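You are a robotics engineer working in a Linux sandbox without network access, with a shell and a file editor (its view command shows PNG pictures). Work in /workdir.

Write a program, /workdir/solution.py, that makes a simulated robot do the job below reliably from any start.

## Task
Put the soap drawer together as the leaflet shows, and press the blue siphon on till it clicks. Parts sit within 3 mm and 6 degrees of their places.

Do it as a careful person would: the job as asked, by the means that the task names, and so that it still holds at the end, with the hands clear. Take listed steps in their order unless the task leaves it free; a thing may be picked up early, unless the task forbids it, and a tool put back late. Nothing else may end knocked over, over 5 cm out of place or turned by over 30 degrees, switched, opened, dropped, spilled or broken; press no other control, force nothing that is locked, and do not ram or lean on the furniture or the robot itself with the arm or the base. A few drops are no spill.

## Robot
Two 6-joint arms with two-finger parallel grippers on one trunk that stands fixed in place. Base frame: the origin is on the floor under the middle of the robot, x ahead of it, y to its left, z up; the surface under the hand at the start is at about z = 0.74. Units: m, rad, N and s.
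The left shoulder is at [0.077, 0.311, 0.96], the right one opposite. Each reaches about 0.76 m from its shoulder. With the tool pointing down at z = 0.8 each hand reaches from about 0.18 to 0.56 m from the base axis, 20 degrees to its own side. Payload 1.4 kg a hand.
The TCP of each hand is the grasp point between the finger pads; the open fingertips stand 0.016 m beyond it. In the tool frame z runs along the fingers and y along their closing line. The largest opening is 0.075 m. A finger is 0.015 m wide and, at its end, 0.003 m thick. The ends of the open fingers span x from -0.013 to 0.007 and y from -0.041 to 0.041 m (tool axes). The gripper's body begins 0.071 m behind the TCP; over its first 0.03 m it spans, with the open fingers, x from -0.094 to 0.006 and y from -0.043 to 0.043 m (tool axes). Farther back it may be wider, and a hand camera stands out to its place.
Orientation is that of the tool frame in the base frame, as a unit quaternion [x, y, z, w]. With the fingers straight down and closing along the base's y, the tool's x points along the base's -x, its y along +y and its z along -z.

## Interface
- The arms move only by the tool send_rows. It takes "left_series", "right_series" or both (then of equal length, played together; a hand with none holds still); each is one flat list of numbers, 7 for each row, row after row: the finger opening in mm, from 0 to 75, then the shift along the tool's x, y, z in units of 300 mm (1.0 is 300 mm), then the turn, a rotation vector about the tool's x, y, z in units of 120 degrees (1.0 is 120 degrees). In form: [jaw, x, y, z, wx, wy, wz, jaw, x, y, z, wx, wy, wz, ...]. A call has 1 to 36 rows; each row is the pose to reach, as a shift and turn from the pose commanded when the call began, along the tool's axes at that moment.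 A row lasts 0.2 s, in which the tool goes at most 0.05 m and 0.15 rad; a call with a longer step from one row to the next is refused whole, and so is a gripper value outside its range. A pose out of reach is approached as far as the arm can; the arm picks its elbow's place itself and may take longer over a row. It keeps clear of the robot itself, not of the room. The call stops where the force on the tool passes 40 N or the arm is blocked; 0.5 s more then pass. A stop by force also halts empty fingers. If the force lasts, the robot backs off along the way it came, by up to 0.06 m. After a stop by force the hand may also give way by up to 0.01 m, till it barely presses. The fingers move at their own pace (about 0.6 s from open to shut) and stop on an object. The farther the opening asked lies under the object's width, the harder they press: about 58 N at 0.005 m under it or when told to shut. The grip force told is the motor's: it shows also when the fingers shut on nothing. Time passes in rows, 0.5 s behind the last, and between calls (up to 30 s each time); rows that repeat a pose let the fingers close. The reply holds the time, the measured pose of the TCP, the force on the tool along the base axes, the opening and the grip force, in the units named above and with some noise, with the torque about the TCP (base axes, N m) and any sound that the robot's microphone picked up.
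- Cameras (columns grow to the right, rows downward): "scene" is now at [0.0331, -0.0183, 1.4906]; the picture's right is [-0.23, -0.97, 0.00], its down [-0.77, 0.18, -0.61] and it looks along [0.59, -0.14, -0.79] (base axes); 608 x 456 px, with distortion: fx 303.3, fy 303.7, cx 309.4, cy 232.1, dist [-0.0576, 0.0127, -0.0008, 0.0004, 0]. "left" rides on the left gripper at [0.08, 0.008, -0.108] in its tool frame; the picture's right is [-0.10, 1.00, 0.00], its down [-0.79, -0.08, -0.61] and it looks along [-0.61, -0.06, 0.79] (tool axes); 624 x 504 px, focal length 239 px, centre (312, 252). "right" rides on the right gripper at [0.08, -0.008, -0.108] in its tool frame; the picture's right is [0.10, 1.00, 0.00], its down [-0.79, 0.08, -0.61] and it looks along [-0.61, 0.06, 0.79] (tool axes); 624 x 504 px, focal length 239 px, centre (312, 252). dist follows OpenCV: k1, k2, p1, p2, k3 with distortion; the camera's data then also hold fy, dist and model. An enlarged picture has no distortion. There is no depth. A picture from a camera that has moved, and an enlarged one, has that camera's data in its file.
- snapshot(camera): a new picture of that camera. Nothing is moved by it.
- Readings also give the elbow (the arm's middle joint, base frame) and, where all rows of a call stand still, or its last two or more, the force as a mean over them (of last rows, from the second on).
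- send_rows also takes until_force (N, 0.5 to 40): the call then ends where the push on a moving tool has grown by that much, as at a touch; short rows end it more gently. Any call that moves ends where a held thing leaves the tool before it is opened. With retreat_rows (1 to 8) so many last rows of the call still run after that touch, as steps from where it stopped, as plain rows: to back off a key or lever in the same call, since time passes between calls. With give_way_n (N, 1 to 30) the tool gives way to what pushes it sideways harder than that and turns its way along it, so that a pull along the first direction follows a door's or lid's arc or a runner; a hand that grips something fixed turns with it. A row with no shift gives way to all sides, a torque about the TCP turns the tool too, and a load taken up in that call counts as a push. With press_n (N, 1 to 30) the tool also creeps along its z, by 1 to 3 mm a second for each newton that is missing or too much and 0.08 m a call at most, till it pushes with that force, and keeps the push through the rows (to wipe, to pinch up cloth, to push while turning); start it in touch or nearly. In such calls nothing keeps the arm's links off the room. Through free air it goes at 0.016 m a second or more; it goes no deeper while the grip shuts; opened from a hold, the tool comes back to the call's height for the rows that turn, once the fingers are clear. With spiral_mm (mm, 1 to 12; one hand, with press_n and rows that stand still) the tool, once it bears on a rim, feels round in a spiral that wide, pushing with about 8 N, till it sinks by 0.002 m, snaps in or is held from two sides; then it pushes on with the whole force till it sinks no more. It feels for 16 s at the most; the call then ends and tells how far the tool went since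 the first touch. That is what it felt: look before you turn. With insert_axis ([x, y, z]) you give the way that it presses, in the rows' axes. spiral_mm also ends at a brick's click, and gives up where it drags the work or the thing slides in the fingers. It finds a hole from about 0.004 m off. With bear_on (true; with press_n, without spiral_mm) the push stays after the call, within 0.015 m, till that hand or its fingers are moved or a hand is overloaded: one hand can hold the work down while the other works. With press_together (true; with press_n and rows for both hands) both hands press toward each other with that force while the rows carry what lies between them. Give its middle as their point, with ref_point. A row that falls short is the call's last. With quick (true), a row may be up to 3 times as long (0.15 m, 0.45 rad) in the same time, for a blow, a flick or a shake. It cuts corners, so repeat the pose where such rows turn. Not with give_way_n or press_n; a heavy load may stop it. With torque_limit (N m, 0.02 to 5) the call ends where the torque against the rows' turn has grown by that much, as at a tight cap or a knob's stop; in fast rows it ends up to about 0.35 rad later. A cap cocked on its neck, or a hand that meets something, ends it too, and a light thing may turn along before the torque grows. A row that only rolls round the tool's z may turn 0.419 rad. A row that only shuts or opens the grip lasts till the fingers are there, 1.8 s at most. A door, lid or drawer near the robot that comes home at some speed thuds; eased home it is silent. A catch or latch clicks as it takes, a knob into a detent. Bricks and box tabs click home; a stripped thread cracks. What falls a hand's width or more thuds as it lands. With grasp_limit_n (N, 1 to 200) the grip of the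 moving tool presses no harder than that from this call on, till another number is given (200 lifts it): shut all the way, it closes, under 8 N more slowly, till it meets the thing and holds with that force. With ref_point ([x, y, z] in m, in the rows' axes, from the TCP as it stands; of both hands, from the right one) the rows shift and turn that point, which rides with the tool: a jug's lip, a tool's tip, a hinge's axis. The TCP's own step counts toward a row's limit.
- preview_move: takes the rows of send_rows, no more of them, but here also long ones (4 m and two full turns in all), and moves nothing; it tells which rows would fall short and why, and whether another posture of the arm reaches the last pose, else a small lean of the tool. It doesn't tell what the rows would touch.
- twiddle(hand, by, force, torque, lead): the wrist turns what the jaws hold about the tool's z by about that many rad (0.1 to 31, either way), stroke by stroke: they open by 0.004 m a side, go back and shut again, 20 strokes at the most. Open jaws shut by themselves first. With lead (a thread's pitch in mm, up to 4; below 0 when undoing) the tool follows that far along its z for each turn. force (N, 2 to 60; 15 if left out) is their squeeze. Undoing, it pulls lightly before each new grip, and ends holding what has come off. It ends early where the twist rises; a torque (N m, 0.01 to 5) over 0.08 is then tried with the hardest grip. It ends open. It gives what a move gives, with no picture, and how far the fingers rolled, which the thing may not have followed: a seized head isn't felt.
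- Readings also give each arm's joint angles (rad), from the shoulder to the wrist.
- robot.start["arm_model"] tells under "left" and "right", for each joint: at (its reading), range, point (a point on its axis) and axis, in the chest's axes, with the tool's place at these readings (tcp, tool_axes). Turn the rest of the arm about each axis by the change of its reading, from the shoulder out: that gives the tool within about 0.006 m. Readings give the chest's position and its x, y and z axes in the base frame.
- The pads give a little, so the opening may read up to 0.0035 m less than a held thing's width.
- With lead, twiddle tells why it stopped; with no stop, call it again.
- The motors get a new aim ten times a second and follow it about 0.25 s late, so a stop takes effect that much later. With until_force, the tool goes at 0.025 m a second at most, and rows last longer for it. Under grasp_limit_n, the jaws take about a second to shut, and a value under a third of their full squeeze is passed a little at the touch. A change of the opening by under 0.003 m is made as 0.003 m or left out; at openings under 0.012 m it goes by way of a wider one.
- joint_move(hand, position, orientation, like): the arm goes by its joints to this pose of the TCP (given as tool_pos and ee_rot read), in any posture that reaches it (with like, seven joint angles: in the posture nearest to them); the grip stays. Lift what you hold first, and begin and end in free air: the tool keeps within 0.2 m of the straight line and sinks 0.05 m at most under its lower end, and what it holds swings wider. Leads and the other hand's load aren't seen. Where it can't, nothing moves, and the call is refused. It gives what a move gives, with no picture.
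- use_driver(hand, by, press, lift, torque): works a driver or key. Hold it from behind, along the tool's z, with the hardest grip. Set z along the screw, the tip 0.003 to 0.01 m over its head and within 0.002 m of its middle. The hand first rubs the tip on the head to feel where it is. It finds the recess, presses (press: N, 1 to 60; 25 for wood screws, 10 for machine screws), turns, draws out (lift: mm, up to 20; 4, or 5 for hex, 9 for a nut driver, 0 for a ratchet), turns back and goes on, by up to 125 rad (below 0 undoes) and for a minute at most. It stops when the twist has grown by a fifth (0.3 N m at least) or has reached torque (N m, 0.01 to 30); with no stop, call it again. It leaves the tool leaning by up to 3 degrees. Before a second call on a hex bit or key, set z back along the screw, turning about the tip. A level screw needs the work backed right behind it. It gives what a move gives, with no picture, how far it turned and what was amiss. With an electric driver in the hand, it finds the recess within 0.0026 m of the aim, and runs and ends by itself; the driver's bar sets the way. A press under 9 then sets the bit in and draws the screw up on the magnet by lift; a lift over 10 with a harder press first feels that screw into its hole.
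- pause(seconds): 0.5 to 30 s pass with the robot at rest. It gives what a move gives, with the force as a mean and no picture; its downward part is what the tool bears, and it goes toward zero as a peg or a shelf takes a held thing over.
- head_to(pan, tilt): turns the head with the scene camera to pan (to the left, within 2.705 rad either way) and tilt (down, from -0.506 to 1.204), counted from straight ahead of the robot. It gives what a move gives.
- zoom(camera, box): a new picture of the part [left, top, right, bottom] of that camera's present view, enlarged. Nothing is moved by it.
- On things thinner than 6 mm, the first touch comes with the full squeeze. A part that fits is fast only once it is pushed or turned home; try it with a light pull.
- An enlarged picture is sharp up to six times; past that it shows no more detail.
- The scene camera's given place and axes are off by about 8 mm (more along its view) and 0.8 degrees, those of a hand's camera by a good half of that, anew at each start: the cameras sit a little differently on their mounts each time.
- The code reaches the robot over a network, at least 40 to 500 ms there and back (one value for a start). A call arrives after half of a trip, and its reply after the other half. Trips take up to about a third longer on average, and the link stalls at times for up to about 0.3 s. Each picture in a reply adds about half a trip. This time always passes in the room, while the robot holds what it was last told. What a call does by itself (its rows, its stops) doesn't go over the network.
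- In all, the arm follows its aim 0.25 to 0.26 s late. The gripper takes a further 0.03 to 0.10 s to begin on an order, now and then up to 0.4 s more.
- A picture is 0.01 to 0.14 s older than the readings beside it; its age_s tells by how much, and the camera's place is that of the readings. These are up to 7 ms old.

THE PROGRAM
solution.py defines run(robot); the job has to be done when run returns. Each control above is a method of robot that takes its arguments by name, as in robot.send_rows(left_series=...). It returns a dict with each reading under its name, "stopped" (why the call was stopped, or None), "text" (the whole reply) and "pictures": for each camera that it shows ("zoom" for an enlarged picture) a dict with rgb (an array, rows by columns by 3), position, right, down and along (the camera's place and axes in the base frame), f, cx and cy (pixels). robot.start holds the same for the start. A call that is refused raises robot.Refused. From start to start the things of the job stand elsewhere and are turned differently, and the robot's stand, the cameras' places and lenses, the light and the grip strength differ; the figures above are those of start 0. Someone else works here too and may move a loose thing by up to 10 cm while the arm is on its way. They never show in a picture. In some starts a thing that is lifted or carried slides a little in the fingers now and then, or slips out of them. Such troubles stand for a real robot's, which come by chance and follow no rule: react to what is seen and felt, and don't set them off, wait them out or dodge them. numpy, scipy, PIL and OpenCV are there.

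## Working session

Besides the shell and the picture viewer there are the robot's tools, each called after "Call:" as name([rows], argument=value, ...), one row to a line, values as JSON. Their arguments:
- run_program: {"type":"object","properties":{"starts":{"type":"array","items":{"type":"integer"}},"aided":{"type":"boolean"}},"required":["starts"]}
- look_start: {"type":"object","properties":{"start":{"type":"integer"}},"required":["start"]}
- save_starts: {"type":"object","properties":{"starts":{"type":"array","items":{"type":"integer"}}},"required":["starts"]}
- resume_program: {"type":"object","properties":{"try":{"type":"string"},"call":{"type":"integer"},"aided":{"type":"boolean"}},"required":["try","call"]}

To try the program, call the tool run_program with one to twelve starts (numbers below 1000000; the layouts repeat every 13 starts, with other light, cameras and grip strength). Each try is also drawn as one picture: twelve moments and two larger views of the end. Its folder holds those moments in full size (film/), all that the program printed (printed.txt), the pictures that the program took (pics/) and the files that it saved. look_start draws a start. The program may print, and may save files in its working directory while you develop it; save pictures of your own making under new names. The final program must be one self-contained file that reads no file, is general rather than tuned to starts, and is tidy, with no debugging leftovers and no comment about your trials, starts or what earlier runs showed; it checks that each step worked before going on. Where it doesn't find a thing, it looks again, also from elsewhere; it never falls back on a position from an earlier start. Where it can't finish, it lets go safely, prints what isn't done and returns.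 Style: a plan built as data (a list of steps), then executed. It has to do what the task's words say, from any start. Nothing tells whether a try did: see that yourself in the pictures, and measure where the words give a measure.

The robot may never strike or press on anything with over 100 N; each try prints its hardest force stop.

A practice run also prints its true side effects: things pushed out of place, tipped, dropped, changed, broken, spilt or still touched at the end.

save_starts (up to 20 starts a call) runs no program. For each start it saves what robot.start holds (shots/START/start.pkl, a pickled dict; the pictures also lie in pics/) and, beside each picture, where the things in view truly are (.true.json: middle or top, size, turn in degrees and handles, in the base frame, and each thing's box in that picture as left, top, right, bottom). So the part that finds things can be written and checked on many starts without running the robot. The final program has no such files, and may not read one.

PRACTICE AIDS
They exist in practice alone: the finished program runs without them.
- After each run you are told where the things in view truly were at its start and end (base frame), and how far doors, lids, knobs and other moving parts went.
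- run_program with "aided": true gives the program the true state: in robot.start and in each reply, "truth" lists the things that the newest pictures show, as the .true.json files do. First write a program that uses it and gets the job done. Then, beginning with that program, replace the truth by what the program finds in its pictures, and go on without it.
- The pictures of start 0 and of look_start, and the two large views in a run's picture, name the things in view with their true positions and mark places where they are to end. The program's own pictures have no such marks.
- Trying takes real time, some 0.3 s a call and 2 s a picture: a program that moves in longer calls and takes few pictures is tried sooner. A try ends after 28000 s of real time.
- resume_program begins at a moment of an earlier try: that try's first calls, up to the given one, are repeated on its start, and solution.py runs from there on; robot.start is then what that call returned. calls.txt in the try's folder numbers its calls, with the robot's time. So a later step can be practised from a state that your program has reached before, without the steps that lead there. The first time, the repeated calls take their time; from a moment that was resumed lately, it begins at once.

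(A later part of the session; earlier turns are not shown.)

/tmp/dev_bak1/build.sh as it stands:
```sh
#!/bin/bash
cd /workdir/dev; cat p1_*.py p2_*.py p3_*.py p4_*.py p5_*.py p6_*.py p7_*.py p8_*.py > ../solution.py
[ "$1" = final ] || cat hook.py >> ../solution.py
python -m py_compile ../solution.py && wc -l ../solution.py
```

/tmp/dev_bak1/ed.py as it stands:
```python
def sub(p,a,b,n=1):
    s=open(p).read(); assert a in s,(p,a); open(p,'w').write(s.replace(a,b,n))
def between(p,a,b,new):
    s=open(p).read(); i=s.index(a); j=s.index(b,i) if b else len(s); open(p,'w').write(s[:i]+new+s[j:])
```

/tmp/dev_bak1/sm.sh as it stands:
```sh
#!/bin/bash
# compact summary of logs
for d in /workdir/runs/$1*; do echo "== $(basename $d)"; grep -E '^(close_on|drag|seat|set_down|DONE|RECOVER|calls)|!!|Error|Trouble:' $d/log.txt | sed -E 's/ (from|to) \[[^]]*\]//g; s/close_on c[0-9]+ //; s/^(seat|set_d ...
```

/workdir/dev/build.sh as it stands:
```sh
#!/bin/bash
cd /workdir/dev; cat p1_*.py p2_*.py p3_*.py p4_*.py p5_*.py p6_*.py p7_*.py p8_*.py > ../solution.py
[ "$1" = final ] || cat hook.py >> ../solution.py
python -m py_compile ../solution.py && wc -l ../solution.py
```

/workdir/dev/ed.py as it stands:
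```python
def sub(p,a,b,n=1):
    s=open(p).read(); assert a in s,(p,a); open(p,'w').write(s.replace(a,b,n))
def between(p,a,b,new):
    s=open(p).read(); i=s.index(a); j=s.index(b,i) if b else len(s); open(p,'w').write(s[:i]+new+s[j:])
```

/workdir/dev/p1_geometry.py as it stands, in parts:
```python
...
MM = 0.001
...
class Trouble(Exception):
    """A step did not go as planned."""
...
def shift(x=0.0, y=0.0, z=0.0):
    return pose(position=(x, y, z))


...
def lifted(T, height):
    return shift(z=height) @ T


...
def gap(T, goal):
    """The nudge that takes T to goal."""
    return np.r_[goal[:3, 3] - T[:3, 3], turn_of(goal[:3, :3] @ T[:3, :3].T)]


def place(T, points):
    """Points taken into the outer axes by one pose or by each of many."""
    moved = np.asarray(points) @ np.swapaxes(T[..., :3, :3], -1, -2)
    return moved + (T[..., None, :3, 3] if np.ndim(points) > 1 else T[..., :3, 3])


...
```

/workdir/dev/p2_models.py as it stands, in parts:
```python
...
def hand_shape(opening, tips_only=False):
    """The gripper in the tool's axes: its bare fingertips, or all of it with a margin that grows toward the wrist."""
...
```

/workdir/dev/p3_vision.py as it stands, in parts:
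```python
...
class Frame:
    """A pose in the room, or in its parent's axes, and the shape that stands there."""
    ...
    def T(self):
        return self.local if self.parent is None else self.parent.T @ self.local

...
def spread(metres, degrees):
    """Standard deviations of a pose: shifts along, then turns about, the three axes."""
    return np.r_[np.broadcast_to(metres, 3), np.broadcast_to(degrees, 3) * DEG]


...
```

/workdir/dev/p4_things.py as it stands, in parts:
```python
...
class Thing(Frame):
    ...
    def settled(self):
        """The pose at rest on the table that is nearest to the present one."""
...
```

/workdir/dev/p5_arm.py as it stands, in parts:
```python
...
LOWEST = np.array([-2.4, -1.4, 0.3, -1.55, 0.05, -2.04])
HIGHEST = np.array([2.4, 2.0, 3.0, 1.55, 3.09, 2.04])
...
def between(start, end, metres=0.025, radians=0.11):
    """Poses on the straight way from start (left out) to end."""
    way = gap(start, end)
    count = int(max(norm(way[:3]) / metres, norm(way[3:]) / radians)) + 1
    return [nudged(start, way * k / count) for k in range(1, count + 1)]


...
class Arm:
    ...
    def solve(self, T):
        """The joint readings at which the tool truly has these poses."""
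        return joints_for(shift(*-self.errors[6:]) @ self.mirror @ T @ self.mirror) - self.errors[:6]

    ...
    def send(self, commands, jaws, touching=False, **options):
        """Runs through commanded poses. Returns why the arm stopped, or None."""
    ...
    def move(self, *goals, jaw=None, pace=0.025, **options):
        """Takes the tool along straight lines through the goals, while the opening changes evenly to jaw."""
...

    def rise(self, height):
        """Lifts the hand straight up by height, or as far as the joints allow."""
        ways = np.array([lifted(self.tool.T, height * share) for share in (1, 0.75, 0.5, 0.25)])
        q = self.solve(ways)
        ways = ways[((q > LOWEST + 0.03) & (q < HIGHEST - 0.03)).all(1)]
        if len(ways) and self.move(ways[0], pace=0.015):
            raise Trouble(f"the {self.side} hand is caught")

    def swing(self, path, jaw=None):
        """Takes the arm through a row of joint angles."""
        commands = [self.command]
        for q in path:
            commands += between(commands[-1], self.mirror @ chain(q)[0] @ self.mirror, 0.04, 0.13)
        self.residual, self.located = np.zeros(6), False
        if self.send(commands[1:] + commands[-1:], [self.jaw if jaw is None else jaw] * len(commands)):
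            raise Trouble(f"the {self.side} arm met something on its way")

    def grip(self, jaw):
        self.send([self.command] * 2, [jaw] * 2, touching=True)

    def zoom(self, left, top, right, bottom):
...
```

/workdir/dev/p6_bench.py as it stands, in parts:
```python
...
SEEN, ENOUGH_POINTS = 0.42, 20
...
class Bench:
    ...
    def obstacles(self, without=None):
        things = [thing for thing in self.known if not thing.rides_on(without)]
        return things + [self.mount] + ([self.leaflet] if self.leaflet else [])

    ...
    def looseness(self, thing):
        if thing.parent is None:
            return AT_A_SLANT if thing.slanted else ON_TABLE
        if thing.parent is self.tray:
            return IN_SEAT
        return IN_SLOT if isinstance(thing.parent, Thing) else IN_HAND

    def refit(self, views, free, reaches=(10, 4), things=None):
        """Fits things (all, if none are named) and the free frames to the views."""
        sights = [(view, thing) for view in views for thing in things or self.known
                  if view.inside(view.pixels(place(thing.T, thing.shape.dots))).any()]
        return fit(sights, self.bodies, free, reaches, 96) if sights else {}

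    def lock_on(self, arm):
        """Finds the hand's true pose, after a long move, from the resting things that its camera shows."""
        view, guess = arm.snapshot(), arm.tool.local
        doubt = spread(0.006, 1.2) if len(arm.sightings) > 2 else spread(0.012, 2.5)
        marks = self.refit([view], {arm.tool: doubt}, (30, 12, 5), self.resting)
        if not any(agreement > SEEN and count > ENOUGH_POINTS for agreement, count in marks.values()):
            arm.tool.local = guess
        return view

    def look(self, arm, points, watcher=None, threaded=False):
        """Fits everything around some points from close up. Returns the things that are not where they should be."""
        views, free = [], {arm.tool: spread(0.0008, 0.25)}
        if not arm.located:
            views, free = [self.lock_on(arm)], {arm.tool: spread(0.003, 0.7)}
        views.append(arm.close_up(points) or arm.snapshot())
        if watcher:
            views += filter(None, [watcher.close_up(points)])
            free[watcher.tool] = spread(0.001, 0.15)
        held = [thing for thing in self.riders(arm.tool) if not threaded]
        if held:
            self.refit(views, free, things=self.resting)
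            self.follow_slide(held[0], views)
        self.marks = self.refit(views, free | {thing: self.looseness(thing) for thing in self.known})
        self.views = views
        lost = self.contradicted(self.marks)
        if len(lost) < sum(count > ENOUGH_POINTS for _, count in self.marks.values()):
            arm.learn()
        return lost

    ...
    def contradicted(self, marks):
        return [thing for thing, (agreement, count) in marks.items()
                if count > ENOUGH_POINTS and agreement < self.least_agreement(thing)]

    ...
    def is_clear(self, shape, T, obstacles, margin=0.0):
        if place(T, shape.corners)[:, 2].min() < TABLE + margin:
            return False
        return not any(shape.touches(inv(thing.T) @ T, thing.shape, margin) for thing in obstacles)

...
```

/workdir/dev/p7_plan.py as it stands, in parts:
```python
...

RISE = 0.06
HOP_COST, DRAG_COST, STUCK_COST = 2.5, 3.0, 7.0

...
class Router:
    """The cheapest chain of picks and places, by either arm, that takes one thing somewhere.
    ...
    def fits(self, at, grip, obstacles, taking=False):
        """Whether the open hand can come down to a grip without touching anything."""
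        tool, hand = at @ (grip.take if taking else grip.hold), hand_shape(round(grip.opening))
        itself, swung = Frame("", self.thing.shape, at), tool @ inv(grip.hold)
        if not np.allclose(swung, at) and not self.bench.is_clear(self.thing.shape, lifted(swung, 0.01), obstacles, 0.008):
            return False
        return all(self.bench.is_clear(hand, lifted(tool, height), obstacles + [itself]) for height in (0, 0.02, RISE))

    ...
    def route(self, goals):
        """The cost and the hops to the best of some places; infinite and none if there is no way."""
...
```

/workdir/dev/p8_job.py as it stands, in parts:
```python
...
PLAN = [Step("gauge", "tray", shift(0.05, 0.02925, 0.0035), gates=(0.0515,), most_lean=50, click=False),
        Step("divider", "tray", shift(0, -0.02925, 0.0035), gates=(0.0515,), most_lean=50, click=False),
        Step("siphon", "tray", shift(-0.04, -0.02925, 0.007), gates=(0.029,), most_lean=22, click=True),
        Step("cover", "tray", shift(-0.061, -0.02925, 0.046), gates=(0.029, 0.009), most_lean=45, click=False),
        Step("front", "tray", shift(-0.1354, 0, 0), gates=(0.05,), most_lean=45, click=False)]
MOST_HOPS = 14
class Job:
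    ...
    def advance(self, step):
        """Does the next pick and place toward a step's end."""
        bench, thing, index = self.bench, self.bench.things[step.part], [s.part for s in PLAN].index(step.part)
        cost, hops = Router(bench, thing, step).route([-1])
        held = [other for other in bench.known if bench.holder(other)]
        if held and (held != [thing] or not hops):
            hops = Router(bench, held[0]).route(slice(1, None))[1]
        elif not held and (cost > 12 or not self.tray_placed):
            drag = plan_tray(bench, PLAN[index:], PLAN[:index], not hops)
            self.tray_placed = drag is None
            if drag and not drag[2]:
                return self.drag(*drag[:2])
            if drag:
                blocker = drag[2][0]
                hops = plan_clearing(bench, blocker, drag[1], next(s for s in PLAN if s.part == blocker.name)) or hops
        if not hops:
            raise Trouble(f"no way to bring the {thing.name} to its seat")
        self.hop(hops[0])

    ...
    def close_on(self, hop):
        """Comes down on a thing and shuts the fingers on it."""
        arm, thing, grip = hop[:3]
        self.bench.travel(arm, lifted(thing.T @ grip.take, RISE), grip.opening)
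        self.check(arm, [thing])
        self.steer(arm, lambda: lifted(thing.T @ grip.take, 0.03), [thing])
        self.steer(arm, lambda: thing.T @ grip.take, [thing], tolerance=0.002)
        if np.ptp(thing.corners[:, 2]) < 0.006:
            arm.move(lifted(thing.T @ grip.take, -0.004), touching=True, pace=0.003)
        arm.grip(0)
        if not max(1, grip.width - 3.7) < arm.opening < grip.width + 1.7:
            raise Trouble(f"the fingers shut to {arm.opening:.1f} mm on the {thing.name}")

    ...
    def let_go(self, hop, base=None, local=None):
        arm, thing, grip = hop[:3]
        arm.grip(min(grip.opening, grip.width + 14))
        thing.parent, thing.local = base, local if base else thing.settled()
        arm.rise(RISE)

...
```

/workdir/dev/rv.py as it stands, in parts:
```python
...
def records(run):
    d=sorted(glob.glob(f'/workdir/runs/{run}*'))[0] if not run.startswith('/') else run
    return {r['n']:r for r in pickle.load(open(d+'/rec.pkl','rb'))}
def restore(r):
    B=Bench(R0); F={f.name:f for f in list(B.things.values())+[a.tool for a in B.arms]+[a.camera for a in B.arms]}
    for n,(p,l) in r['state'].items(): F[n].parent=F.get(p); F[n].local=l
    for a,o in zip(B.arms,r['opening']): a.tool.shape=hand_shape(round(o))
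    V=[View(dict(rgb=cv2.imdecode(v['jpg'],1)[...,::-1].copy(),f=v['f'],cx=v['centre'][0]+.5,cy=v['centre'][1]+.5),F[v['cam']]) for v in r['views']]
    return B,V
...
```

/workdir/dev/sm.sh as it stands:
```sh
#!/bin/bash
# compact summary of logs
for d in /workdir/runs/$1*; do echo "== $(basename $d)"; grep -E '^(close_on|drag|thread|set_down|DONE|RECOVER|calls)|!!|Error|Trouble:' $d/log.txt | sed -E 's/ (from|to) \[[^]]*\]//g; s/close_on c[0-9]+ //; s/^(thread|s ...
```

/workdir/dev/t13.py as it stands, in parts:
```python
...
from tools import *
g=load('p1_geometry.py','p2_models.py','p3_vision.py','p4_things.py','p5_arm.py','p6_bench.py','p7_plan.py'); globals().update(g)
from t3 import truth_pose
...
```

View /tmp/a.png

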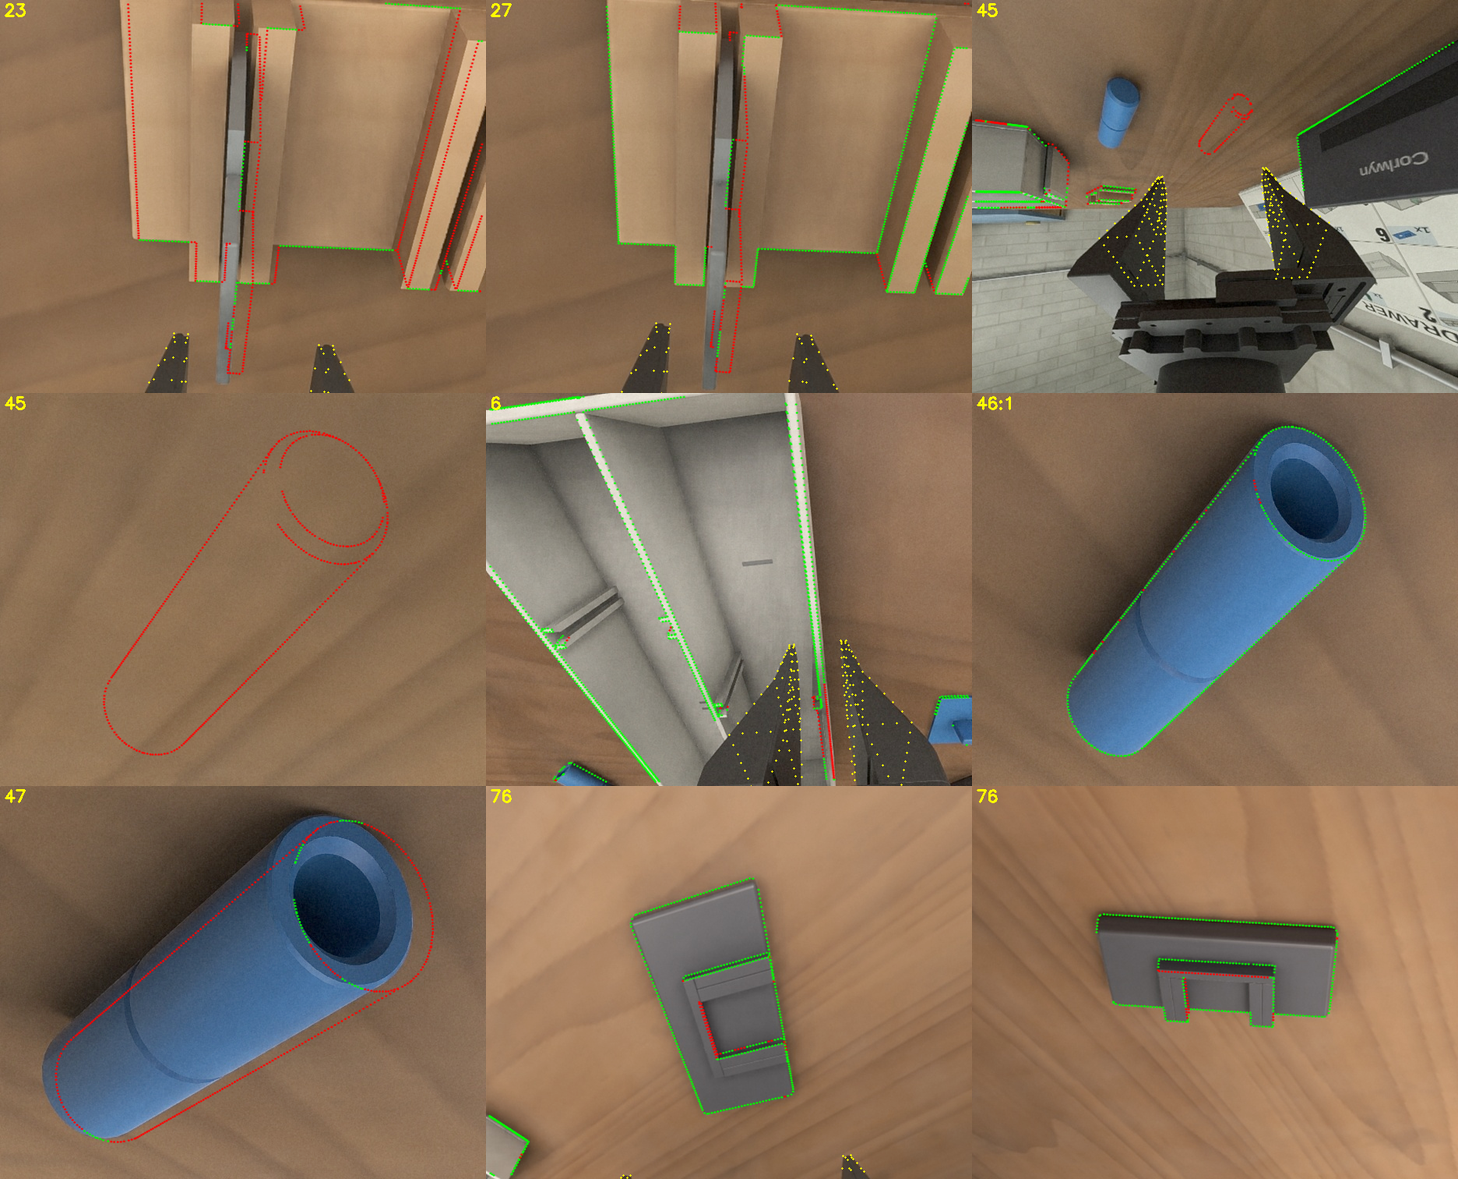

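```bash
cd /workdir/dev; cat > t18.py <<'E'
from rv import *
import time
R=records('023_start3'); B,V=restore(R[77])
th=B.things['front']; print(th.T.round(3))
r=Router(B,th,PLAN[-1])
c0=r.cost[0]
for a in range(2):
  for gi in np.flatnonzero(np.isfinite(c0[a,0])):
    gr=r.grips[gi]; z=gr.hold[:3,2]
    print(a,gi,c0[a,0,gi].round(2),'z',z.round(2),'p',(gr.hold[:3,3]/MM).round(1),'fits0',r.fits(th.T,gr,B.obstacles(th),True),'spots',np.isfinite(r.cost[1:-1,a,0,gi]).sum(), 'upright',np.isfinite(r.cost[1:-1,a,0,gi][r.places[1:-1,2,2]>.9]).sum())
t=time.time(); print(r.route([-1]),time.time()-t)
E
python t18.py
```

```text
[[ 0.001 -0.927 -0.376  0.546]
 [ 0.007  0.376 -0.927  0.294]
 [ 1.    -0.002  0.007  0.746]
 [ 0.     0.     0.     1.   ]]
0 66 5.75 z [ 0.   -0.85 -0.53] p [ 0.   8.5 73.3] fits0 False spots 162 upright 162
0 70 6.02 z [ 0.   -0.71 -0.71] p [ 0.   7.1 75.1] fits0 False spots 186 upright 186
0 82 5.75 z [ 0.   -0.85 -0.53] p [ 0.   8.5 73.3] fits0 False spots 101 upright 101
0 86 6.02 z [ 0.   -0.71 -0.71] p [ 0.   7.1 75.1] fits0 False spots 128 upright 128
0 98 2.37 z [-0.64  0.   -0.77] p [ 23.1 -28.4  44.7] fits0 True spots 328 upright 148
0 99 2.21 z [-0.71  0.   -0.71] p [ 23.9 -28.4  44.1] fits0 True spots 323 upright 133
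0 100 2.0 z [-0.79  0.   -0.62] p [ 24.8 -28.4  43.2] fits0 True spots 202 upright 0
0 101 1.64 z [-0.94  0.   -0.34] p [ 25.8 -28.4  40.4] fits0 True spots 235 upright 0
0 105 2.37 z [-0.64  0.   -0.77] p [ 25.7 -28.4  44.7] fits0 False spots 192 upright 192
0 106 2.21 z [-0.71  0.   -0.71] p [ 25.6 -28.4  44.1] fits0 False spots 334 upright 181
0 107 2.0 z [-0.79  0.   -0.62] p [ 25.4 -28.4  43.2] fits0 False spots 347 upright 167
0 108 1.66 z [-0.94  0.   -0.34] p [ 26.1 -28.4  40.4] fits0 False spots 245 upright 0
0 109 1.77 z [-1.  0. -0.] p [ 24.8 -28.4  37. ] fits0 False spots 263 upright 0
0 112 2.37 z [-0.64  0.   -0.77] p [23.1 28.4 44.7] fits0 True spots 342 upright 158
0 113 2.21 z [-0.71  0.   -0.71] p [23.9 28.4 44.1] fits0 True spots 333 upright 136
0 114 2.0 z [-0.79  0.   -0.62] p [24.8 28.4 43.2] fits0 True spots 205 upright 0
0 115 1.64 z [-0.94  0.   -0.34] p [25.8 28.4 40.4] fits0 True spots 235 upright 0
0 116 1.5 z [-1.  0. -0.] p [24.8 28.4 37. ] fits0 True spots 264 upright 0
0 117 1.96 z [-0.94  0.    0.34] p [26.1 28.4 33.6] fits0 True spots 243 upright 0
0 119 2.37 z [-0.64  0.   -0.77] p [25.7 28.4 44.7] fits0 False spots 187 upright 187
0 120 2.21 z [-0.71  0.   -0.71] p [25.6 28.4 44.1] fits0 False spots 328 upright 183
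0 121 2.0 z [-0.79  0.   -0.62] p [25.4 28.4 43.2] fits0 False spots 349 upright 165
0 122 1.68 z [-0.94  0.   -0.34] p [26.1 28.4 40.4] fits0 False spots 242 upright 0
0 123 1.81 z [-1.  0. -0.] p [24.8 28.4 37. ] fits0 False spots 261 upright 0
1 86 6.77 z [ 0.   -0.71 -0.71] p [ 0.   7.1 75.1] fits0 False spots 77 upright 77
(inf, []) 6.2494285106658936
```

```bash
cd /workdir/dev; cat > t18.py <<'E'
from rv import *
import time
R=records('023_start3'); B,V=restore(R[77])
th=B.things['front']
r=Router(B,th,PLAN[-1])
ob=B.obstacles(th)
for gi in (98,99,112,113):
    ks=[k for k in range(1,len(r.places)-1) if np.isfinite(r.cost[k,0,0,gi]) and r.places[k,2,2]>.9]
    gr=r.grips[gi]; hand=hand_shape(round(gr.opening)); at=r.places[ks[0]]
    print(gi,sum(r.fits(r.places[k],gr,ob) for k in ks),len(ks),[B.is_clear(hand,lifted(at@gr.hold,h),[Frame('',th.shape,at)]) for h in (0,.02,.06)], place(at@gr.hold,hand.corners)[:,2].min())
print('seat',np.isfinite(r.cost[-1]).sum(), np.argwhere(np.isfinite(r.cost[-1,:,0])).tolist()[:10])
E
python t18.py
```

```text
98 0 148 [True, False, True] 0.7615015697240924
99 0 133 [True, False, True] 0.7515441558772809
112 0 158 [True, False, True] 0.7615015697240924
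113 0 136 [True, False, True] 0.7515441558772809
seat 47 [[0, 1], [0, 2], [0, 3], [0, 4], [0, 5], [0, 6], [0, 23], [0, 24], [0, 25], [0, 26]]
```

```bash
cd /workdir/dev; python - <<'E'
from ed import *
sub('p5_arm.py','''    def grip(self, jaw):
        self.send([self.command] * 2, [jaw] * 2, touching=True)
''','''    def grip(self, jaw):
        self.send([self.command] * 2, [min(75, jaw)] * 2, touching=True)
''')
between('p5_arm.py','    def rise(self, height):','    def swing(','''    def rise(self, height, back=0.0):
        """Draws the hand back along its fingers and lifts it straight up, as far as the joints allow."""
        start = self.tool.T @ shift(z=-back)
        ways = np.array([start] + [lifted(start, height * share) for share in (0.25, 0.5, 0.75, 1)])
        q = self.solve(ways)
        ways = ways[((q > LOWEST + 0.03) & (q < HIGHEST - 0.03)).all(1)]
        if len(ways) and self.move(*ways[[0, -1] if back else [-1]], pace=0.015):
            raise Trouble(f"the {self.side} hand is caught")

''')
sub('p7_plan.py','RISE = 0.06\n','RISE, BACK_OFF = 0.06, 0.022\n')
sub('p7_plan.py','''        """Whether the open hand can come down to a grip without touching anything."""''','''        """Whether the open hand can come down to a grip, or back away from it, without touching anything."""''')
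sub('p7_plan.py','''        return all(self.bench.is_clear(hand, lifted(tool, height), obstacles + [itself]) for height in (0, 0.02, RISE))''',
'''        away = tool if taking else tool @ shift(z=-BACK_OFF)
        way = [tool, lifted(away, 0.01), lifted(away, 0.025), lifted(away, RISE)]
        return all(self.bench.is_clear(hand, T, obstacles + [itself]) for T in way)''')
sub('p8_job.py','''        thing.parent, thing.local = base, local if base else thing.settled()
        arm.rise(RISE)''','''        thing.parent, thing.local = base, local if base else thing.settled()
        arm.rise(RISE - BACK_OFF, BACK_OFF)''')
sub('p8_job.py','''grip.width + 1.7:''','''grip.width + (5 if thing is self.tray else 1.7):''')
sub('p6_bench.py','''        self.marks = self.refit(views, free | {thing: self.looseness(thing) for thing in self.known})
        self.views = views
''','''        free |= {thing: self.looseness(thing) for thing in self.known}
        self.views, self.marks = views, self.refit(views, free)
        if self.contradicted(self.marks):
            self.marks = self.refit_wider(views, free, self.marks)
''')
sub('p6_bench.py','''    def lock_on(self, arm):''','''    def refit_wider(self, views, free, marks):
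        """Searches farther afield than a fit that gave these marks, and keeps what it finds if that is clearly better."""
        def score(marks):
            return sum(agreement * count for agreement, count in marks.values())

        before = [frame.local for frame in free]
        wider = self.refit(views, {frame: 2 * looseness for frame, looseness in free.items()}, (36, 12, 4))
        if score(wider) > score(marks) + ENOUGH_POINTS:
            return wider
        for frame, local in zip(free, before):
            frame.local = local
        return marks

    def lock_on(self, arm):''')
E
cat > t19.py <<'E'
from rv import *
for run,n,a in (('023_start1',23,1),('023_start1',27,1),('023_start2',47,1)):
    R=records(run); B,V=restore(R[n]); arm=B.arms[a]
    free={arm.tool:spread(0.0008,0.25)}|{t:B.looseness(t) for t in B.known}
    m=B.refit(V,free); T=arm.tool.T; m2=B.refit_wider(V,free,m)
    print({t.name:(round(x,2),c) for t,(x,c) in m.items() if c},{t.name:(round(x,2),c) for t,(x,c) in m2.items() if c},(gap(T,arm.tool.T)[:3]/MM).round(1))
R=records('023_start3'); B,V=restore(R[77]); th=B.things['front']
c,h=Router(B,th,PLAN[-1]).route([-1]); print(c,[(x.arm.side,x.grip.width,(x.goal[:3,3]/MM).round()) for x in h])
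E
python t19.py
```

```text
{'block': (np.float64(0.86), 320), 'divider': (np.float64(0.19), 188)} {'block': (np.float64(0.85), 320), 'divider': (np.float64(0.55), 227)} [0.  0.  0.1]
{'block': (np.float64(0.85), 320), 'divider': (np.float64(0.19), 189)} {'block': (np.float64(0.85), 320), 'divider': (np.float64(0.57), 230)} [ 0.  0. -0.]
{'siphon': (np.float64(0.33), 320)} {'siphon': (np.float64(0.78), 320)} [-0.2  0.1 -0. ]
6.472223775781752 [('left', 14.7, array([460., 221., 740.])), ('left', 14, array([260., -29., 740.]))]
```

```bash
cd /workdir/dev; python - <<'E'
from ed import *
sub('p8_job.py','shift(-0.1354, 0, 0), gates=(0.05,)','shift(-0.136, 0, 0), gates=(0.052,)')
sub('p8_job.py','''        elif not held and (cost > 12 or not self.tray_placed):
''','''        elif not held and not hops and not Router(bench, thing).route(slice(1, None))[1]:
            raise Trouble(f"no way to pick up the {thing.name}")
        elif not held and (cost > 12 or not self.tray_placed):
''')
E
./build.sh
```

```text
1860 ../solution.py
```

Call:
run_program(starts=[1,2,3,4,5,6,7,8,9,10,11,12])

```text
start 1: the program ran to its end; ended at 456 s after 385 calls; force stops 0; side effects: none; picture: runs/024_start1/film.png
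truly, at the start (base frame, m): soap drawer tray middle [0.482, -0.038, 0.767], turned 158.0 degrees; liquid gauge middle [0.535, -0.213, 0.785], turned -113.0 degrees; drawer divider middle [0.511, -0.269, 0.785], turned -113.0 degrees; softener cover middle [0.488, 0.288, 0.752], turned 137.0 degrees; drawer front middle [0.725, 0.198, 0.779], turned 4.0 degrees; siphon middle [0.631, 0.125, 0.749], turned 93.0 degrees; slotted block middle [0.524, -0.24, 0.753], turned -113.0 degrees
truly, at the end (base frame, m): soap drawer tray middle [0.371, 0.001, 0.767], turned 180.0 degrees; liquid gauge middle [0.317, -0.028, 0.781], turned 0.0 degrees; drawer divider middle [0.367, 0.031, 0.781], turned 0.0 degrees; softener cover middle [0.429, 0.031, 0.798], turned 180.0 degrees; drawer front middle [0.725, 0.198, 0.779], turned 4.0 degrees; siphon middle [0.407, 0.031, 0.781], turned -102.0 degrees; slotted block middle [0.524, -0.24, 0.753], turned -114.0 degrees
cover: the left arm cannot reach
front: no way to pick up the front
front: no way to pick up the front
front: no way to pick up the front
front: no way to pick up the front
front: no way to pick up the front
front: no way to pick up the front
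front: no way to pick up the front
front: no way to pick up the front
front: no way to pick up the front
front: no way to pick up the front
front: no way to pick up the front
front: no way to pick up the front
front: no way to pick up the front
front: no way to pick up the front
the front would not go in
not done: the front is not in its place

start 2: the program ran to its end; ended at 646 s after 412 calls; force stops 0; side effects: none; picture: runs/024_start2/film.png
truly, at the start (base frame, m): soap drawer tray middle [0.471, -0.019, 0.767], turned -168.0 degrees; drawer divider middle [0.481, -0.303, 0.785], turned -108.0 degrees; softener cover middle [0.508, 0.193, 0.752], turned 99.0 degrees; drawer front middle [0.638, 0.162, 0.779], turned -133.0 degrees; siphon middle [0.635, -0.165, 0.749], turned 35.0 degrees; slotted block middle [0.49, -0.273, 0.753], turned -108.0 degrees
truly, at the end (base frame, m): soap drawer tray middle [0.412, 0.009, 0.767], turned -165.0 degrees; liquid gauge middle [0.368, -0.034, 0.781], turned 15.0 degrees; drawer divider middle [0.401, 0.035, 0.781], turned 15.0 degrees; softener cover middle [0.46, 0.052, 0.798], turned -165.0 degrees; drawer front middle [0.534, 0.042, 0.78], turned -165.0 degrees; siphon middle [0.439, 0.046, 0.781], turned -55.0 degrees; slotted block middle [0.49, -0.274, 0.753], turned -108.0 degrees
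siphon: the siphon is not where it was
siphon: no clear way for the left arm

start 3: the program ran to its end; ended at 224 s after 164 calls; force stops 0; side effects: none; picture: runs/024_start3/film.png
truly, at the start (base frame, m): soap drawer tray middle [0.388, -0.025, 0.767], turned 2.0 degrees; liquid gauge middle [0.558, -0.199, 0.785], turned -56.0 degrees; drawer divider middle [0.591, -0.249, 0.785], turned -56.0 degrees; softener cover middle [0.477, 0.161, 0.752], turned -1.0 degrees; drawer front middle [0.53, 0.313, 0.779], turned 64.0 degrees; siphon middle [0.494, -0.344, 0.749], turned -136.0 degrees
truly, at the end (base frame, m): soap drawer tray middle [0.397, 0.122, 0.767], turned 0.0 degrees; liquid gauge middle [0.431, 0.151, 0.745], turned 180.0 degrees; drawer divider middle [0.591, -0.249, 0.785], turned -56.0 degrees; softener cover middle [0.32, 0.274, 0.752], turned 1.0 degrees; drawer front middle [0.53, 0.313, 0.779], turned 64.0 degrees; siphon middle [0.494, -0.344, 0.749], turned -136.0 degrees
gauge: it slipped out of the right hand
gauge: no way to pick up the gauge
gauge: no way to pick up the gauge
gauge: no way to pick up the gauge
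gauge: no way to pick up the gauge
gauge: no way to pick up the gauge
gauge: no way to pick up the gauge
gauge: no way to pick up the gauge
gauge: no way to pick up the gauge
gauge: no way to pick up the gauge
gauge: no way to pick up the gauge
gauge: no way to pick up the gauge
the gauge would not go in
not done: the gauge is not in its place
not done: the divider is not in its place
not done: the siphon is not in its place
not done: the cover is not in its place
not done: the front is not in its place

start 4: the program ran to its end; ended at 486 s after 381 calls; force stops 0; side effects: none; picture: runs/024_start4/film.png
truly, at the start (base frame, m): soap drawer tray middle [0.55, 0.09, 0.767], turned -132.0 degrees; liquid gauge middle [0.445, -0.133, 0.785], turned -65.0 degrees; drawer divider middle [0.471, -0.187, 0.785], turned -65.0 degrees; softener cover middle [0.34, 0.254, 0.752], turned 148.0 degrees; drawer front middle [0.58, 0.353, 0.779], turned 90.0 degrees; siphon middle [0.287, 0.061, 0.749], turned -56.0 degrees; slotted block middle [0.458, -0.159, 0.753], turned -65.0 degrees
truly, at the end (base frame, m): soap drawer tray middle [0.409, 0.05, 0.767], turned -135.0 degrees; liquid gauge middle [0.392, -0.009, 0.781], turned 45.0 degrees; drawer divider middle [0.386, 0.068, 0.781], turned -135.0 degrees; softener cover middle [0.429, 0.111, 0.798], turned -135.0 degrees; drawer front middle [0.499, 0.141, 0.78], turned -135.0 degrees; siphon middle [0.414, 0.097, 0.781], turned -30.0 degrees; slotted block middle [0.458, -0.159, 0.753], turned -65.0 degrees
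cover: the cover is not where it was

start 5: the program ran to its end; ended at 1325 s after 1034 calls; force stops 0; side effects: none; picture: runs/024_start5/film.png
truly, at the start (base frame, m): soap drawer tray middle [0.644, 0.073, 0.767], turned -116.0 degrees; liquid gauge middle [0.548, -0.144, 0.785], turned -103.0 degrees; drawer divider middle [0.535, -0.203, 0.785], turned -103.0 degrees; softener cover middle [0.493, 0.388, 0.752], turned -12.0 degrees; drawer front middle [0.452, 0.232, 0.779], turned 22.0 degrees; siphon middle [0.404, -0.129, 0.749], turned 0.0 degrees; slotted block middle [0.542, -0.172, 0.753], turned -103.0 degrees
truly, at the end (base frame, m): soap drawer tray middle [0.407, 0.035, 0.767], turned -46.0 degrees; liquid gauge middle [0.465, 0.017, 0.781], turned -46.0 degrees; drawer divider middle [0.388, 0.011, 0.781], turned -46.0 degrees; softener cover middle [0.493, 0.388, 0.752], turned -12.0 degrees; drawer front middle [0.322, 0.221, 0.779], turned 120.0 degrees; siphon middle [0.36, 0.038, 0.81], turned 107.0 degrees; slotted block middle [0.542, -0.173, 0.753], turned -102.0 degrees
gauge: the gauge is nowhere to be seen
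gauge: the gauge is nowhere to be seen
siphon: the siphon does not thread in
siphon: the siphon does not thread in
siphon: the siphon does not thread in
siphon: the siphon does not thread in
siphon: the siphon does not thread in
siphon: the siphon does not thread in
siphon: the siphon does not thread in
siphon: the siphon does not thread in
siphon: the siphon does not thread in
siphon: the siphon does not thread in
siphon: the siphon does not thread in
siphon: the siphon does not thread in
siphon: the siphon does not thread in
the siphon would not go in
clearing up: no clear way for the left arm
clearing up: no clear way for the left arm
not done: the siphon is not in its place
not done: the cover is not in its place
not done: the front is not in its place

start 6: the program ran to its end; ended at 456 s after 407 calls; force stops 0; side effects: none; picture: runs/024_start6/film.png
truly, at the start (base frame, m): soap drawer tray middle [0.458, -0.087, 0.767], turned 164.0 degrees; liquid gauge middle [0.457, -0.29, 0.785], turned -83.0 degrees; drawer divider middle [0.464, -0.35, 0.785], turned -83.0 degrees; softener cover middle [0.449, 0.218, 0.752], turned 112.0 degrees; drawer front middle [0.6, 0.121, 0.779], turned -152.0 degrees; siphon middle [0.613, -0.34, 0.749], turned -45.0 degrees; slotted block middle [0.46, -0.319, 0.753], turned -83.0 degrees
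truly, at the end (base frame, m): soap drawer tray middle [0.414, -0.082, 0.767], turned -126.0 degrees; liquid gauge middle [0.406, -0.143, 0.781], turned -126.0 degrees; drawer divider middle [0.388, -0.069, 0.781], turned -125.0 degrees; softener cover middle [0.423, -0.018, 0.798], turned -125.0 degrees; drawer front middle [0.488, 0.021, 0.78], turned -126.0 degrees; siphon middle [0.411, -0.036, 0.781], turned -91.0 degrees; slotted block middle [0.46, -0.319, 0.753], turned -83.0 degrees
front: the front does not thread in

start 7: the program ran to its end; ended at 931 s after 803 calls; force stops 0; side effects: none; picture: runs/024_start7/film.png
truly, at the start (base frame, m): soap drawer tray middle [0.606, -0.003, 0.767], turned -127.0 degrees; liquid gauge middle [0.406, -0.197, 0.785], turned -63.0 degrees; drawer divider middle [0.433, -0.251, 0.785], turned -63.0 degrees; softener cover middle [0.357, 0.236, 0.752], turned 39.0 degrees; drawer front middle [0.432, 0.088, 0.779], turned 168.0 degrees; siphon middle [0.585, -0.313, 0.749], turned 166.0 degrees; slotted block middle [0.418, -0.223, 0.753], turned -63.0 degrees
truly, at the end (base frame, m): soap drawer tray middle [0.606, -0.003, 0.767], turned -127.0 degrees; liquid gauge middle [0.406, -0.197, 0.785], turned -63.0 degrees; drawer divider middle [0.433, -0.251, 0.785], turned -63.0 degrees; softener cover middle [0.357, 0.236, 0.752], turned 39.0 degrees; drawer front middle [0.432, 0.088, 0.779], turned 168.0 degrees; siphon middle [0.585, -0.313, 0.749], turned 166.0 degrees; slotted block middle [0.418, -0.223, 0.753], turned -63.0 degrees
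gauge: the gauge is nowhere to be seen
gauge: the gauge is nowhere to be seen
gauge: the gauge is nowhere to be seen
gauge: the gauge is nowhere to be seen
gauge: the gauge is nowhere to be seen
gauge: the gauge is nowhere to be seen
gauge: the gauge is nowhere to be seen
gauge: the gauge is nowhere to be seen
gauge: the gauge is nowhere to be seen
gauge: the gauge is nowhere to be seen
gauge: the gauge is nowhere to be seen
gauge: the gauge is nowhere to be seen
gauge: the gauge is nowhere to be seen
gauge: the gauge is nowhere to be seen
the gauge would not go in
not done: the gauge is not in its place
not done: the divider is not in its place
not done: the siphon is not in its place
not done: the cover is not in its place
not done: the front is not in its place

start 8: the program ran to its end; ended at 581 s after 399 calls; force stops 0; side effects: none; picture: runs/024_start8/film.png
truly, at the start (base frame, m): soap drawer tray middle [0.49, 0.127, 0.767], turned -86.0 degrees; liquid gauge middle [0.457, -0.083, 0.785], turned -92.0 degrees; drawer divider middle [0.455, -0.143, 0.785], turned -92.0 degrees; softener cover middle [0.333, 0.365, 0.752], turned 157.0 degrees; drawer front middle [0.624, 0.036, 0.779], turned 19.0 degrees; siphon middle [0.318, 0.124, 0.749], turned 133.0 degrees; slotted block middle [0.456, -0.112, 0.753], turned -92.0 degrees
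truly, at the end (base frame, m): soap drawer tray middle [0.49, 0.127, 0.767], turned -86.0 degrees; liquid gauge middle [0.524, 0.075, 0.781], turned -86.0 degrees; drawer divider middle [0.462, 0.121, 0.781], turned -86.0 degrees; softener cover middle [0.458, 0.182, 0.798], turned -86.0 degrees; drawer front middle [0.481, 0.254, 0.78], turned -86.0 degrees; siphon middle [0.458, 0.161, 0.781], turned 61.0 degrees; slotted block middle [0.455, -0.111, 0.753], turned -90.0 degrees
front: the fingers shut to 20.6 mm on the front

start 9: the program ran to its end; ended at 475 s after 349 calls; force stops 0; side effects: none; picture: runs/024_start9/film.png
truly, at the start (base frame, m): soap drawer tray middle [0.42, -0.024, 0.767], turned -131.0 degrees; liquid gauge middle [0.447, -0.244, 0.785], turned -52.0 degrees; drawer divider middle [0.485, -0.291, 0.785], turned -52.0 degrees; softener cover middle [0.422, 0.175, 0.752], turned 174.0 degrees; drawer front middle [0.631, 0.287, 0.779], turned 94.0 degrees; siphon middle [0.681, -0.123, 0.749], turned 157.0 degrees; slotted block middle [0.465, -0.266, 0.753], turned -52.0 degrees
truly, at the end (base frame, m): soap drawer tray middle [0.421, -0.023, 0.767], turned -131.0 degrees; liquid gauge middle [0.407, -0.083, 0.781], turned -131.0 degrees; drawer divider middle [0.397, -0.007, 0.781], turned 49.0 degrees; softener cover middle [0.436, 0.04, 0.798], turned -131.0 degrees; drawer front middle [0.505, 0.073, 0.78], turned -131.0 degrees; siphon middle [0.423, 0.023, 0.781], turned -71.0 degrees; slotted block middle [0.465, -0.267, 0.753], turned -52.0 degrees

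start 10: the program ran to its end; ended at 657 s after 381 calls; force stops 2, the hardest at 50 N; side effects: none; picture: runs/024_start10/film.png
truly, at the start (base frame, m): soap drawer tray middle [0.599, -0.033, 0.767], turned 68.0 degrees; liquid gauge middle [0.422, -0.277, 0.785], turned -112.0 degrees; drawer divider middle [0.4, -0.333, 0.785], turned -112.0 degrees; softener cover middle [0.411, -0.003, 0.752], turned -61.0 degrees; drawer front middle [0.543, 0.212, 0.779], turned 53.0 degrees; siphon middle [0.649, -0.245, 0.749], turned -23.0 degrees; slotted block middle [0.412, -0.303, 0.753], turned -112.0 degrees
truly, at the end (base frame, m): soap drawer tray middle [0.406, -0.048, 0.767], turned 31.0 degrees; liquid gauge middle [0.437, 0.005, 0.781], turned -149.0 degrees; drawer divider middle [0.424, -0.071, 0.781], turned -149.0 degrees; softener cover middle [0.371, 0.087, 0.752], turned 31.0 degrees; drawer front middle [0.543, 0.212, 0.779], turned 53.0 degrees; siphon middle [0.649, -0.245, 0.749], turned -23.0 degrees; slotted block middle [0.412, -0.303, 0.753], turned -113.0 degrees
gauge: the tray is not where it was
divider: the divider is not where it was
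divider: the divider is not where it was
divider: the divider is not where it was
divider: the divider is not where it was
divider: the divider is not where it was
divider: the divider is not where it was
divider: the divider is not where it was
divider: the divider is not where it was
divider: the divider is not where it was
divider: the divider is not where it was
divider: the divider is not where it was
divider: the divider is not where it was
the divider would not go in
not done: the divider is not in its place
not done: the siphon is not in its place
not done: the cover is not in its place
not done: the front is not in its place

start 11: the program ran to its end; ended at 662 s after 431 calls; force stops 0; side effects: none; picture: runs/024_start11/film.png
truly, at the start (base frame, m): soap drawer tray middle [0.633, 0.101, 0.767], turned -78.0 degrees; liquid gauge middle [0.53, -0.188, 0.785], turned -117.0 degrees; drawer divider middle [0.502, -0.242, 0.785], turned -117.0 degrees; softener cover middle [0.47, 0.247, 0.752], turned -127.0 degrees; drawer front middle [0.433, 0.083, 0.779], turned -59.0 degrees; siphon middle [0.431, -0.047, 0.749], turned 179.0 degrees; slotted block middle [0.517, -0.214, 0.753], turned -117.0 degrees
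truly, at the end (base frame, m): soap drawer tray middle [0.409, -0.039, 0.767], turned -120.0 degrees; liquid gauge middle [0.408, -0.101, 0.781], turned -120.0 degrees; drawer divider middle [0.382, -0.028, 0.781], turned -120.0 degrees; softener cover middle [0.412, 0.024, 0.798], turned -120.0 degrees; drawer front middle [0.477, 0.079, 0.779], turned 60.0 degrees; siphon middle [0.402, 0.007, 0.781], turned -167.0 degrees; slotted block middle [0.516, -0.214, 0.753], turned -117.0 degrees
gauge: it slipped out of the left hand
gauge: the front is not where it was

start 12: the program ran to its end; ended at 472 s after 389 calls; force stops 0; side effects: none; picture: runs/024_start12/film.png
truly, at the start (base frame, m): soap drawer tray middle [0.439, 0.01, 0.767], turned 43.0 degrees; liquid gauge middle [0.452, -0.221, 0.785], turned -54.0 degrees; drawer divider middle [0.488, -0.27, 0.785], turned -54.0 degrees; softener cover middle [0.258, 0.237, 0.752], turned -127.0 degrees; drawer front middle [0.574, 0.31, 0.779], turned 101.0 degrees; siphon middle [0.409, -0.366, 0.749], turned -26.0 degrees; slotted block middle [0.469, -0.244, 0.753], turned -54.0 degrees
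truly, at the end (base frame, m): soap drawer tray middle [0.398, -0.038, 0.767], turned 30.0 degrees; liquid gauge middle [0.43, 0.014, 0.781], turned -150.0 degrees; drawer divider middle [0.415, -0.062, 0.781], turned 30.0 degrees; softener cover middle [0.363, -0.092, 0.798], turned 30.0 degrees; drawer front middle [0.287, -0.101, 0.78], turned 30.0 degrees; siphon middle [0.381, -0.081, 0.781], turned 126.0 degrees; slotted block middle [0.469, -0.244, 0.753], turned -54.0 degrees
```

```bash
cd /workdir/dev; ls /workdir/runs/024_start7; ./sm.sh 024_start1 | cut -c1-1300; ./sm.sh 024_start3 | cut -c1-700;  ./sm.sh 024_start5 | cut -c1-900; head -30 /workdir/runs/024_start7/log.txt | cut -c1-150
```

```text
calls.txt
film
film.png
log.txt
pics
printed.txt
rec.pkl
solution.py
== 024_start1
drag c27 t21 tray/right:0>0 w3;t21 tray/right:0>0 w3;t56 gauge/right:10>9 w3 tray;thread@64;DONE gauge [0.4 0.2];t110 divider/right:10>9 w3 tray;thread@112;DONE divider [0.5 0.7];t168 siphon/left:45>45 w18 SWIVEL;set_down@163;t224 siphon/left:0>0 w18 tray;thread@198; !! 218 t276 heard: snap;DONE siphon [0.2 0.1];t288 cover/left:10>9 w6 tray;thread@250;RECOVER the left arm cannot reach;set_down@262;t344 cover/left:19>19 w6 tray;thread@293;DONE cover [0.6 0.2];RECOVER no way to pick up the front;RECOVER no way to pick up the front;RECOVER no way to pick up the front;RECOVER no way to pick up the front;RECOVER no way to pick up the front;RECOVER no way to pick up the front;RECOVER no way to pick up the front;RECOVER no way to pick up the front;RECOVER no way to pick up the front;RECOVER no way to pick up the front;RECOVER no way to pick up the front;RECOVER no way to pick up the front;RECOVER no way to pick up the front;RECOVER no way to pick up the front;calls 385 real 837 cpu 116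;
== 024_start10
t12 cover/left:0>0 w6;set_down@35;drag c53 t76 tray/right:25>24 w3;t76 tray/right:25>24 w3;RECOVER the tray is not where it was;drag c73 t110 tray/right:25>24 w3;t110 tray/right:25>24 w3;t156 gauge/right:1>0 w3 tray;thread@108;DONE gauge [0.3 0.5];t212 divider/right:1>0 w3 tray;thread@150; !! 164 t266 stops so far: 1, the hardest at 47 N | (right hand): the force on the tool passed its limit at 47;t281 divider/right:0>0 w3 tray;thread@191; !! 205 t330 stops so far: 2, the hardest at 50 N | (right hand): the force on the tool passed its limit at 50;t346 divider/right:1>0 w3 tray;RECOVER the divider is not where it was;t373 divider/right:1>0 w3 tray;RECOVER the divider is not where it was;t400 divider/right:10>9 w3 tray;RECOVER the divider is not where it was;t426 divider/right:10>9 w3 tray;RECOVER the divider is not where it was;t452 divider/right:10>9 w3 tray;RECOVER the divider is not where it was;t477 divider/right:10>9 w3 tray;RECOVER the divider is not where it was;t502 divider/right:10>9 w3 tray;RECOVER the divider is not where it was;t528 divider/right:10>9 w3 tray;RECOVER the divider is not where it was;t553 divider/right:1>0 w3 tray;RECOVER the divider is not where it was;t577 divider/right:10>9 w3 tray;RECOVER the divider is not where it was;t603 divider/right:10>9 w3 tr
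== 024_start11
t28 front/left:0>0 w14;set_down@45; !! 46 t66 (left hand): the held thing left the tool;RECOVER it slipped out of the left hand;t97 front/left:1>0 w14 SLANT;RECOVER the front is not where it was;t166 front/left:1>0 w14 SLANT;set_down@139;t226 siphon/right:44>45 w18;set_down@170;drag c189 t277 tray/left:25>25 w6;t277 tray/left:25>25 w6;t326 gauge/right:20>20 w3 tray;thread@224;DONE gauge [0.5 0.8];t380 divider/right:10>9 w3 tray;thread@266;DONE divider [0.6 0.5];t444 siphon/left:0>0 w18 tray;thread@311; !! 324 t500 heard: snap;DONE siphon [0.3 0.1];t514 cover/left:0>0 w6 tray;thread@356;DONE cover [0.9 0.2];t582 front/left:10>9 w14 tray;thread@404;DONE front [0.8 0.4];calls 431 real 973 cpu 141;
== 024_start12
drag c20 t9 tray/left:0>0 w3;t9 tray/left:0>0 w3;t49 gauge/right:1>0 w3 tray;thread@57;DONE gauge [0.7 0.3];t99 divider/right:10>10 w3 tray;thread@109;DONE divider [0.3 0.4];t186 siphon/right:0>0 w18;set_down@181;t226 siphon/right:34>55 w18;set_down@213;t271 siphon/right:0>0 w18 tray;thread@245; !! 257 t307 heard: snap;DONE siphon [0.3 0.1];t315 cover/left:9>10 w6 tray;thread@289;DONE cover [0.9 0.2];t398 front/left:19>19 w14 tray;thread@355;DONE front [1.2 1.4];calls 389 real 843 cpu 105;
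== 024_start3
t13 gauge/right:20>20 w3 tray;thread@37; !! 38 t53 (right hand): the held thing left the tool;RECOVER it slipped out of the right hand;t70 cover/left:0>0 w6;set_down@70;drag c88 t120 tray/left:0>0 w3;t120 tray/left:0>0 w3;RECOVER no way to pick up the gauge;RECOVER no way to pick up the gauge;RECOVER no way to pick up the gauge;RECOVER no way to pick up the gauge;RECOVER no way to pick up the gauge;RECOVER no way to pick up the gauge;RECOVER no way to pick up the gauge;RECOVER no way to pick up the gauge;RECOVER no way to pick up the gauge;RECOVER no way to pick up the gauge;RECOVER no way to pick up the gauge;calls 164 real 412 cpu 61;
== 024_start5
RECOVER the gauge is nowhere to be seen;RECOVER the gauge is nowhere to be seen;t175 front/left:0>0 w14;set_down@172;drag c190 t226 tray/right:45>45 w3;t226 tray/right:45>45 w3;t265 gauge/right:19>20 w3 tray;thread@225;DONE gauge [0.4 0.8];t321 divider/right:10>9 w3 tray;thread@275;DONE divider [0.4 0.7];t379 siphon/right:44>45 w18;set_down@317;t435 siphon/right:0>0 w18 tray;thread@350;RECOVER the siphon does not thread in;thread@404;RECOVER the siphon does not thread in;thread@453;RECOVER the siphon does not thread in;thread@511;RECOVER the siphon does not thread in;thread@560;RECOVER the siphon does not thread in;thread@611;RECOVER the siphon does not thread in;thread@662;RECOVER the siphon does not thread in;thread@720;RECOVER the siphon does not thread in;thread@778;RECOVER the siphon does not thread in;thread@826;RECOVER the siphon does not thread in;thread@884;RECOVER the siphon do
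   send c1 l n2 jaw40.0 read-cmd[0.0 0.0 0.0 -0.0 -0.1 -0.0] F[-0.8  0.5  0.5]
   send c3 l n2 jaw75.0 read-cmd[0.0 0.0 0.0 -0.0 -0.1 -0.0] F[-0.4  0.4  0.4]
fingers left True [-0.0 1.1 -5.5 -0.2 -0.0 0.1]
   send c5 r n2 jaw40.0 read-cmd[0.0 0.0 0.0 0.0 0.0 0.0] F[-0.1  0.4  0.1]
   send c7 r n2 jaw75.0 read-cmd[0.0 0.0 0.0 0.0 0.0 0.0] F[ 0.8 -0.7 -0.2]
fingers right True [-7.6 6.2 4.2 -0.2 0.0 -0.1]
STEP gauge
  search tray (array([586.,  17., 767.]), None, False) 
  search tray (array([601.,  -1., 767.]), None, False) 
  anchor [606.7  -5.5] [array([ 0.6, -0.9, -0.4, -1.4,  0. , -1.4, -0.4, -0.9, -2.8]), array([ 0.2, -0.2, -0.2, -0.5,  0.3, -0.9,  0.3, -1. , -0.6])]
  table#1 c14 known ['tr']
  search block (array([ 405., -233.,  753.]), None, False) 
  search cover (array([361., 236., 752.]), None, False) 
  search front (array([436.,  87., 779.]), None, False) 
  search siphon (array([ 591., -313.,  749.]), None, False) 
  anchor [607.2  -7.4] [array([ 0.7, -0.7, -0.6, -1.4, -0. , -1.6, -0.5, -1. , -2.1]), array([ 0.1, -0.2, -0.2, -0.5,  0.5, -0.7,  0.5, -1. , -0.6])]
  table#2 c29 known ['tr', 'bl', 'co', 'fr', 'si']
  search gauge False 
  search divider False 
  anchor [605.8  -7.7] [array([ 0.6, -1. , -0.4, -1.2, -0. , -1.7, -0.4, -0.5, -2.1]), array([ 0.2, -0.7, -0.1, -0.3,  0.5, -0.6,  0.4, -0.5, -1.5])]
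  table#3 c39 known ['tr', 'bl', 'co', 'fr', 'si']
  search gauge False 
  search divider False 
  anchor [607.2  -8.2] [array([ 0.5, -0.8, -0.3, -1.5, -0.2, -2. , -0.4, -0.3, -1.2]), array([ 0.1, -0.5, -0. , -0.5,  0.4, -0.6,  0.4, -0.3, -0.9])]
  table#4 c49 known ['tr', 'bl', 'co', 'fr', 'si']
  search gauge False 
  search divider False 
  anchor [607.7  -9.2] [array([ 0.4, -0.7, -0.1, -1.8, -0.3, -2.2, -0.5,  0.3, -0.4]), array([-0.2, -0.7,  0.1, -0.5,  0.3, -0.7,  0.5,  0.3, -1.1])]
  table#5 c57 known ['tr', 'bl', 'co', 'fr', 'si']
  search gauge False 
```

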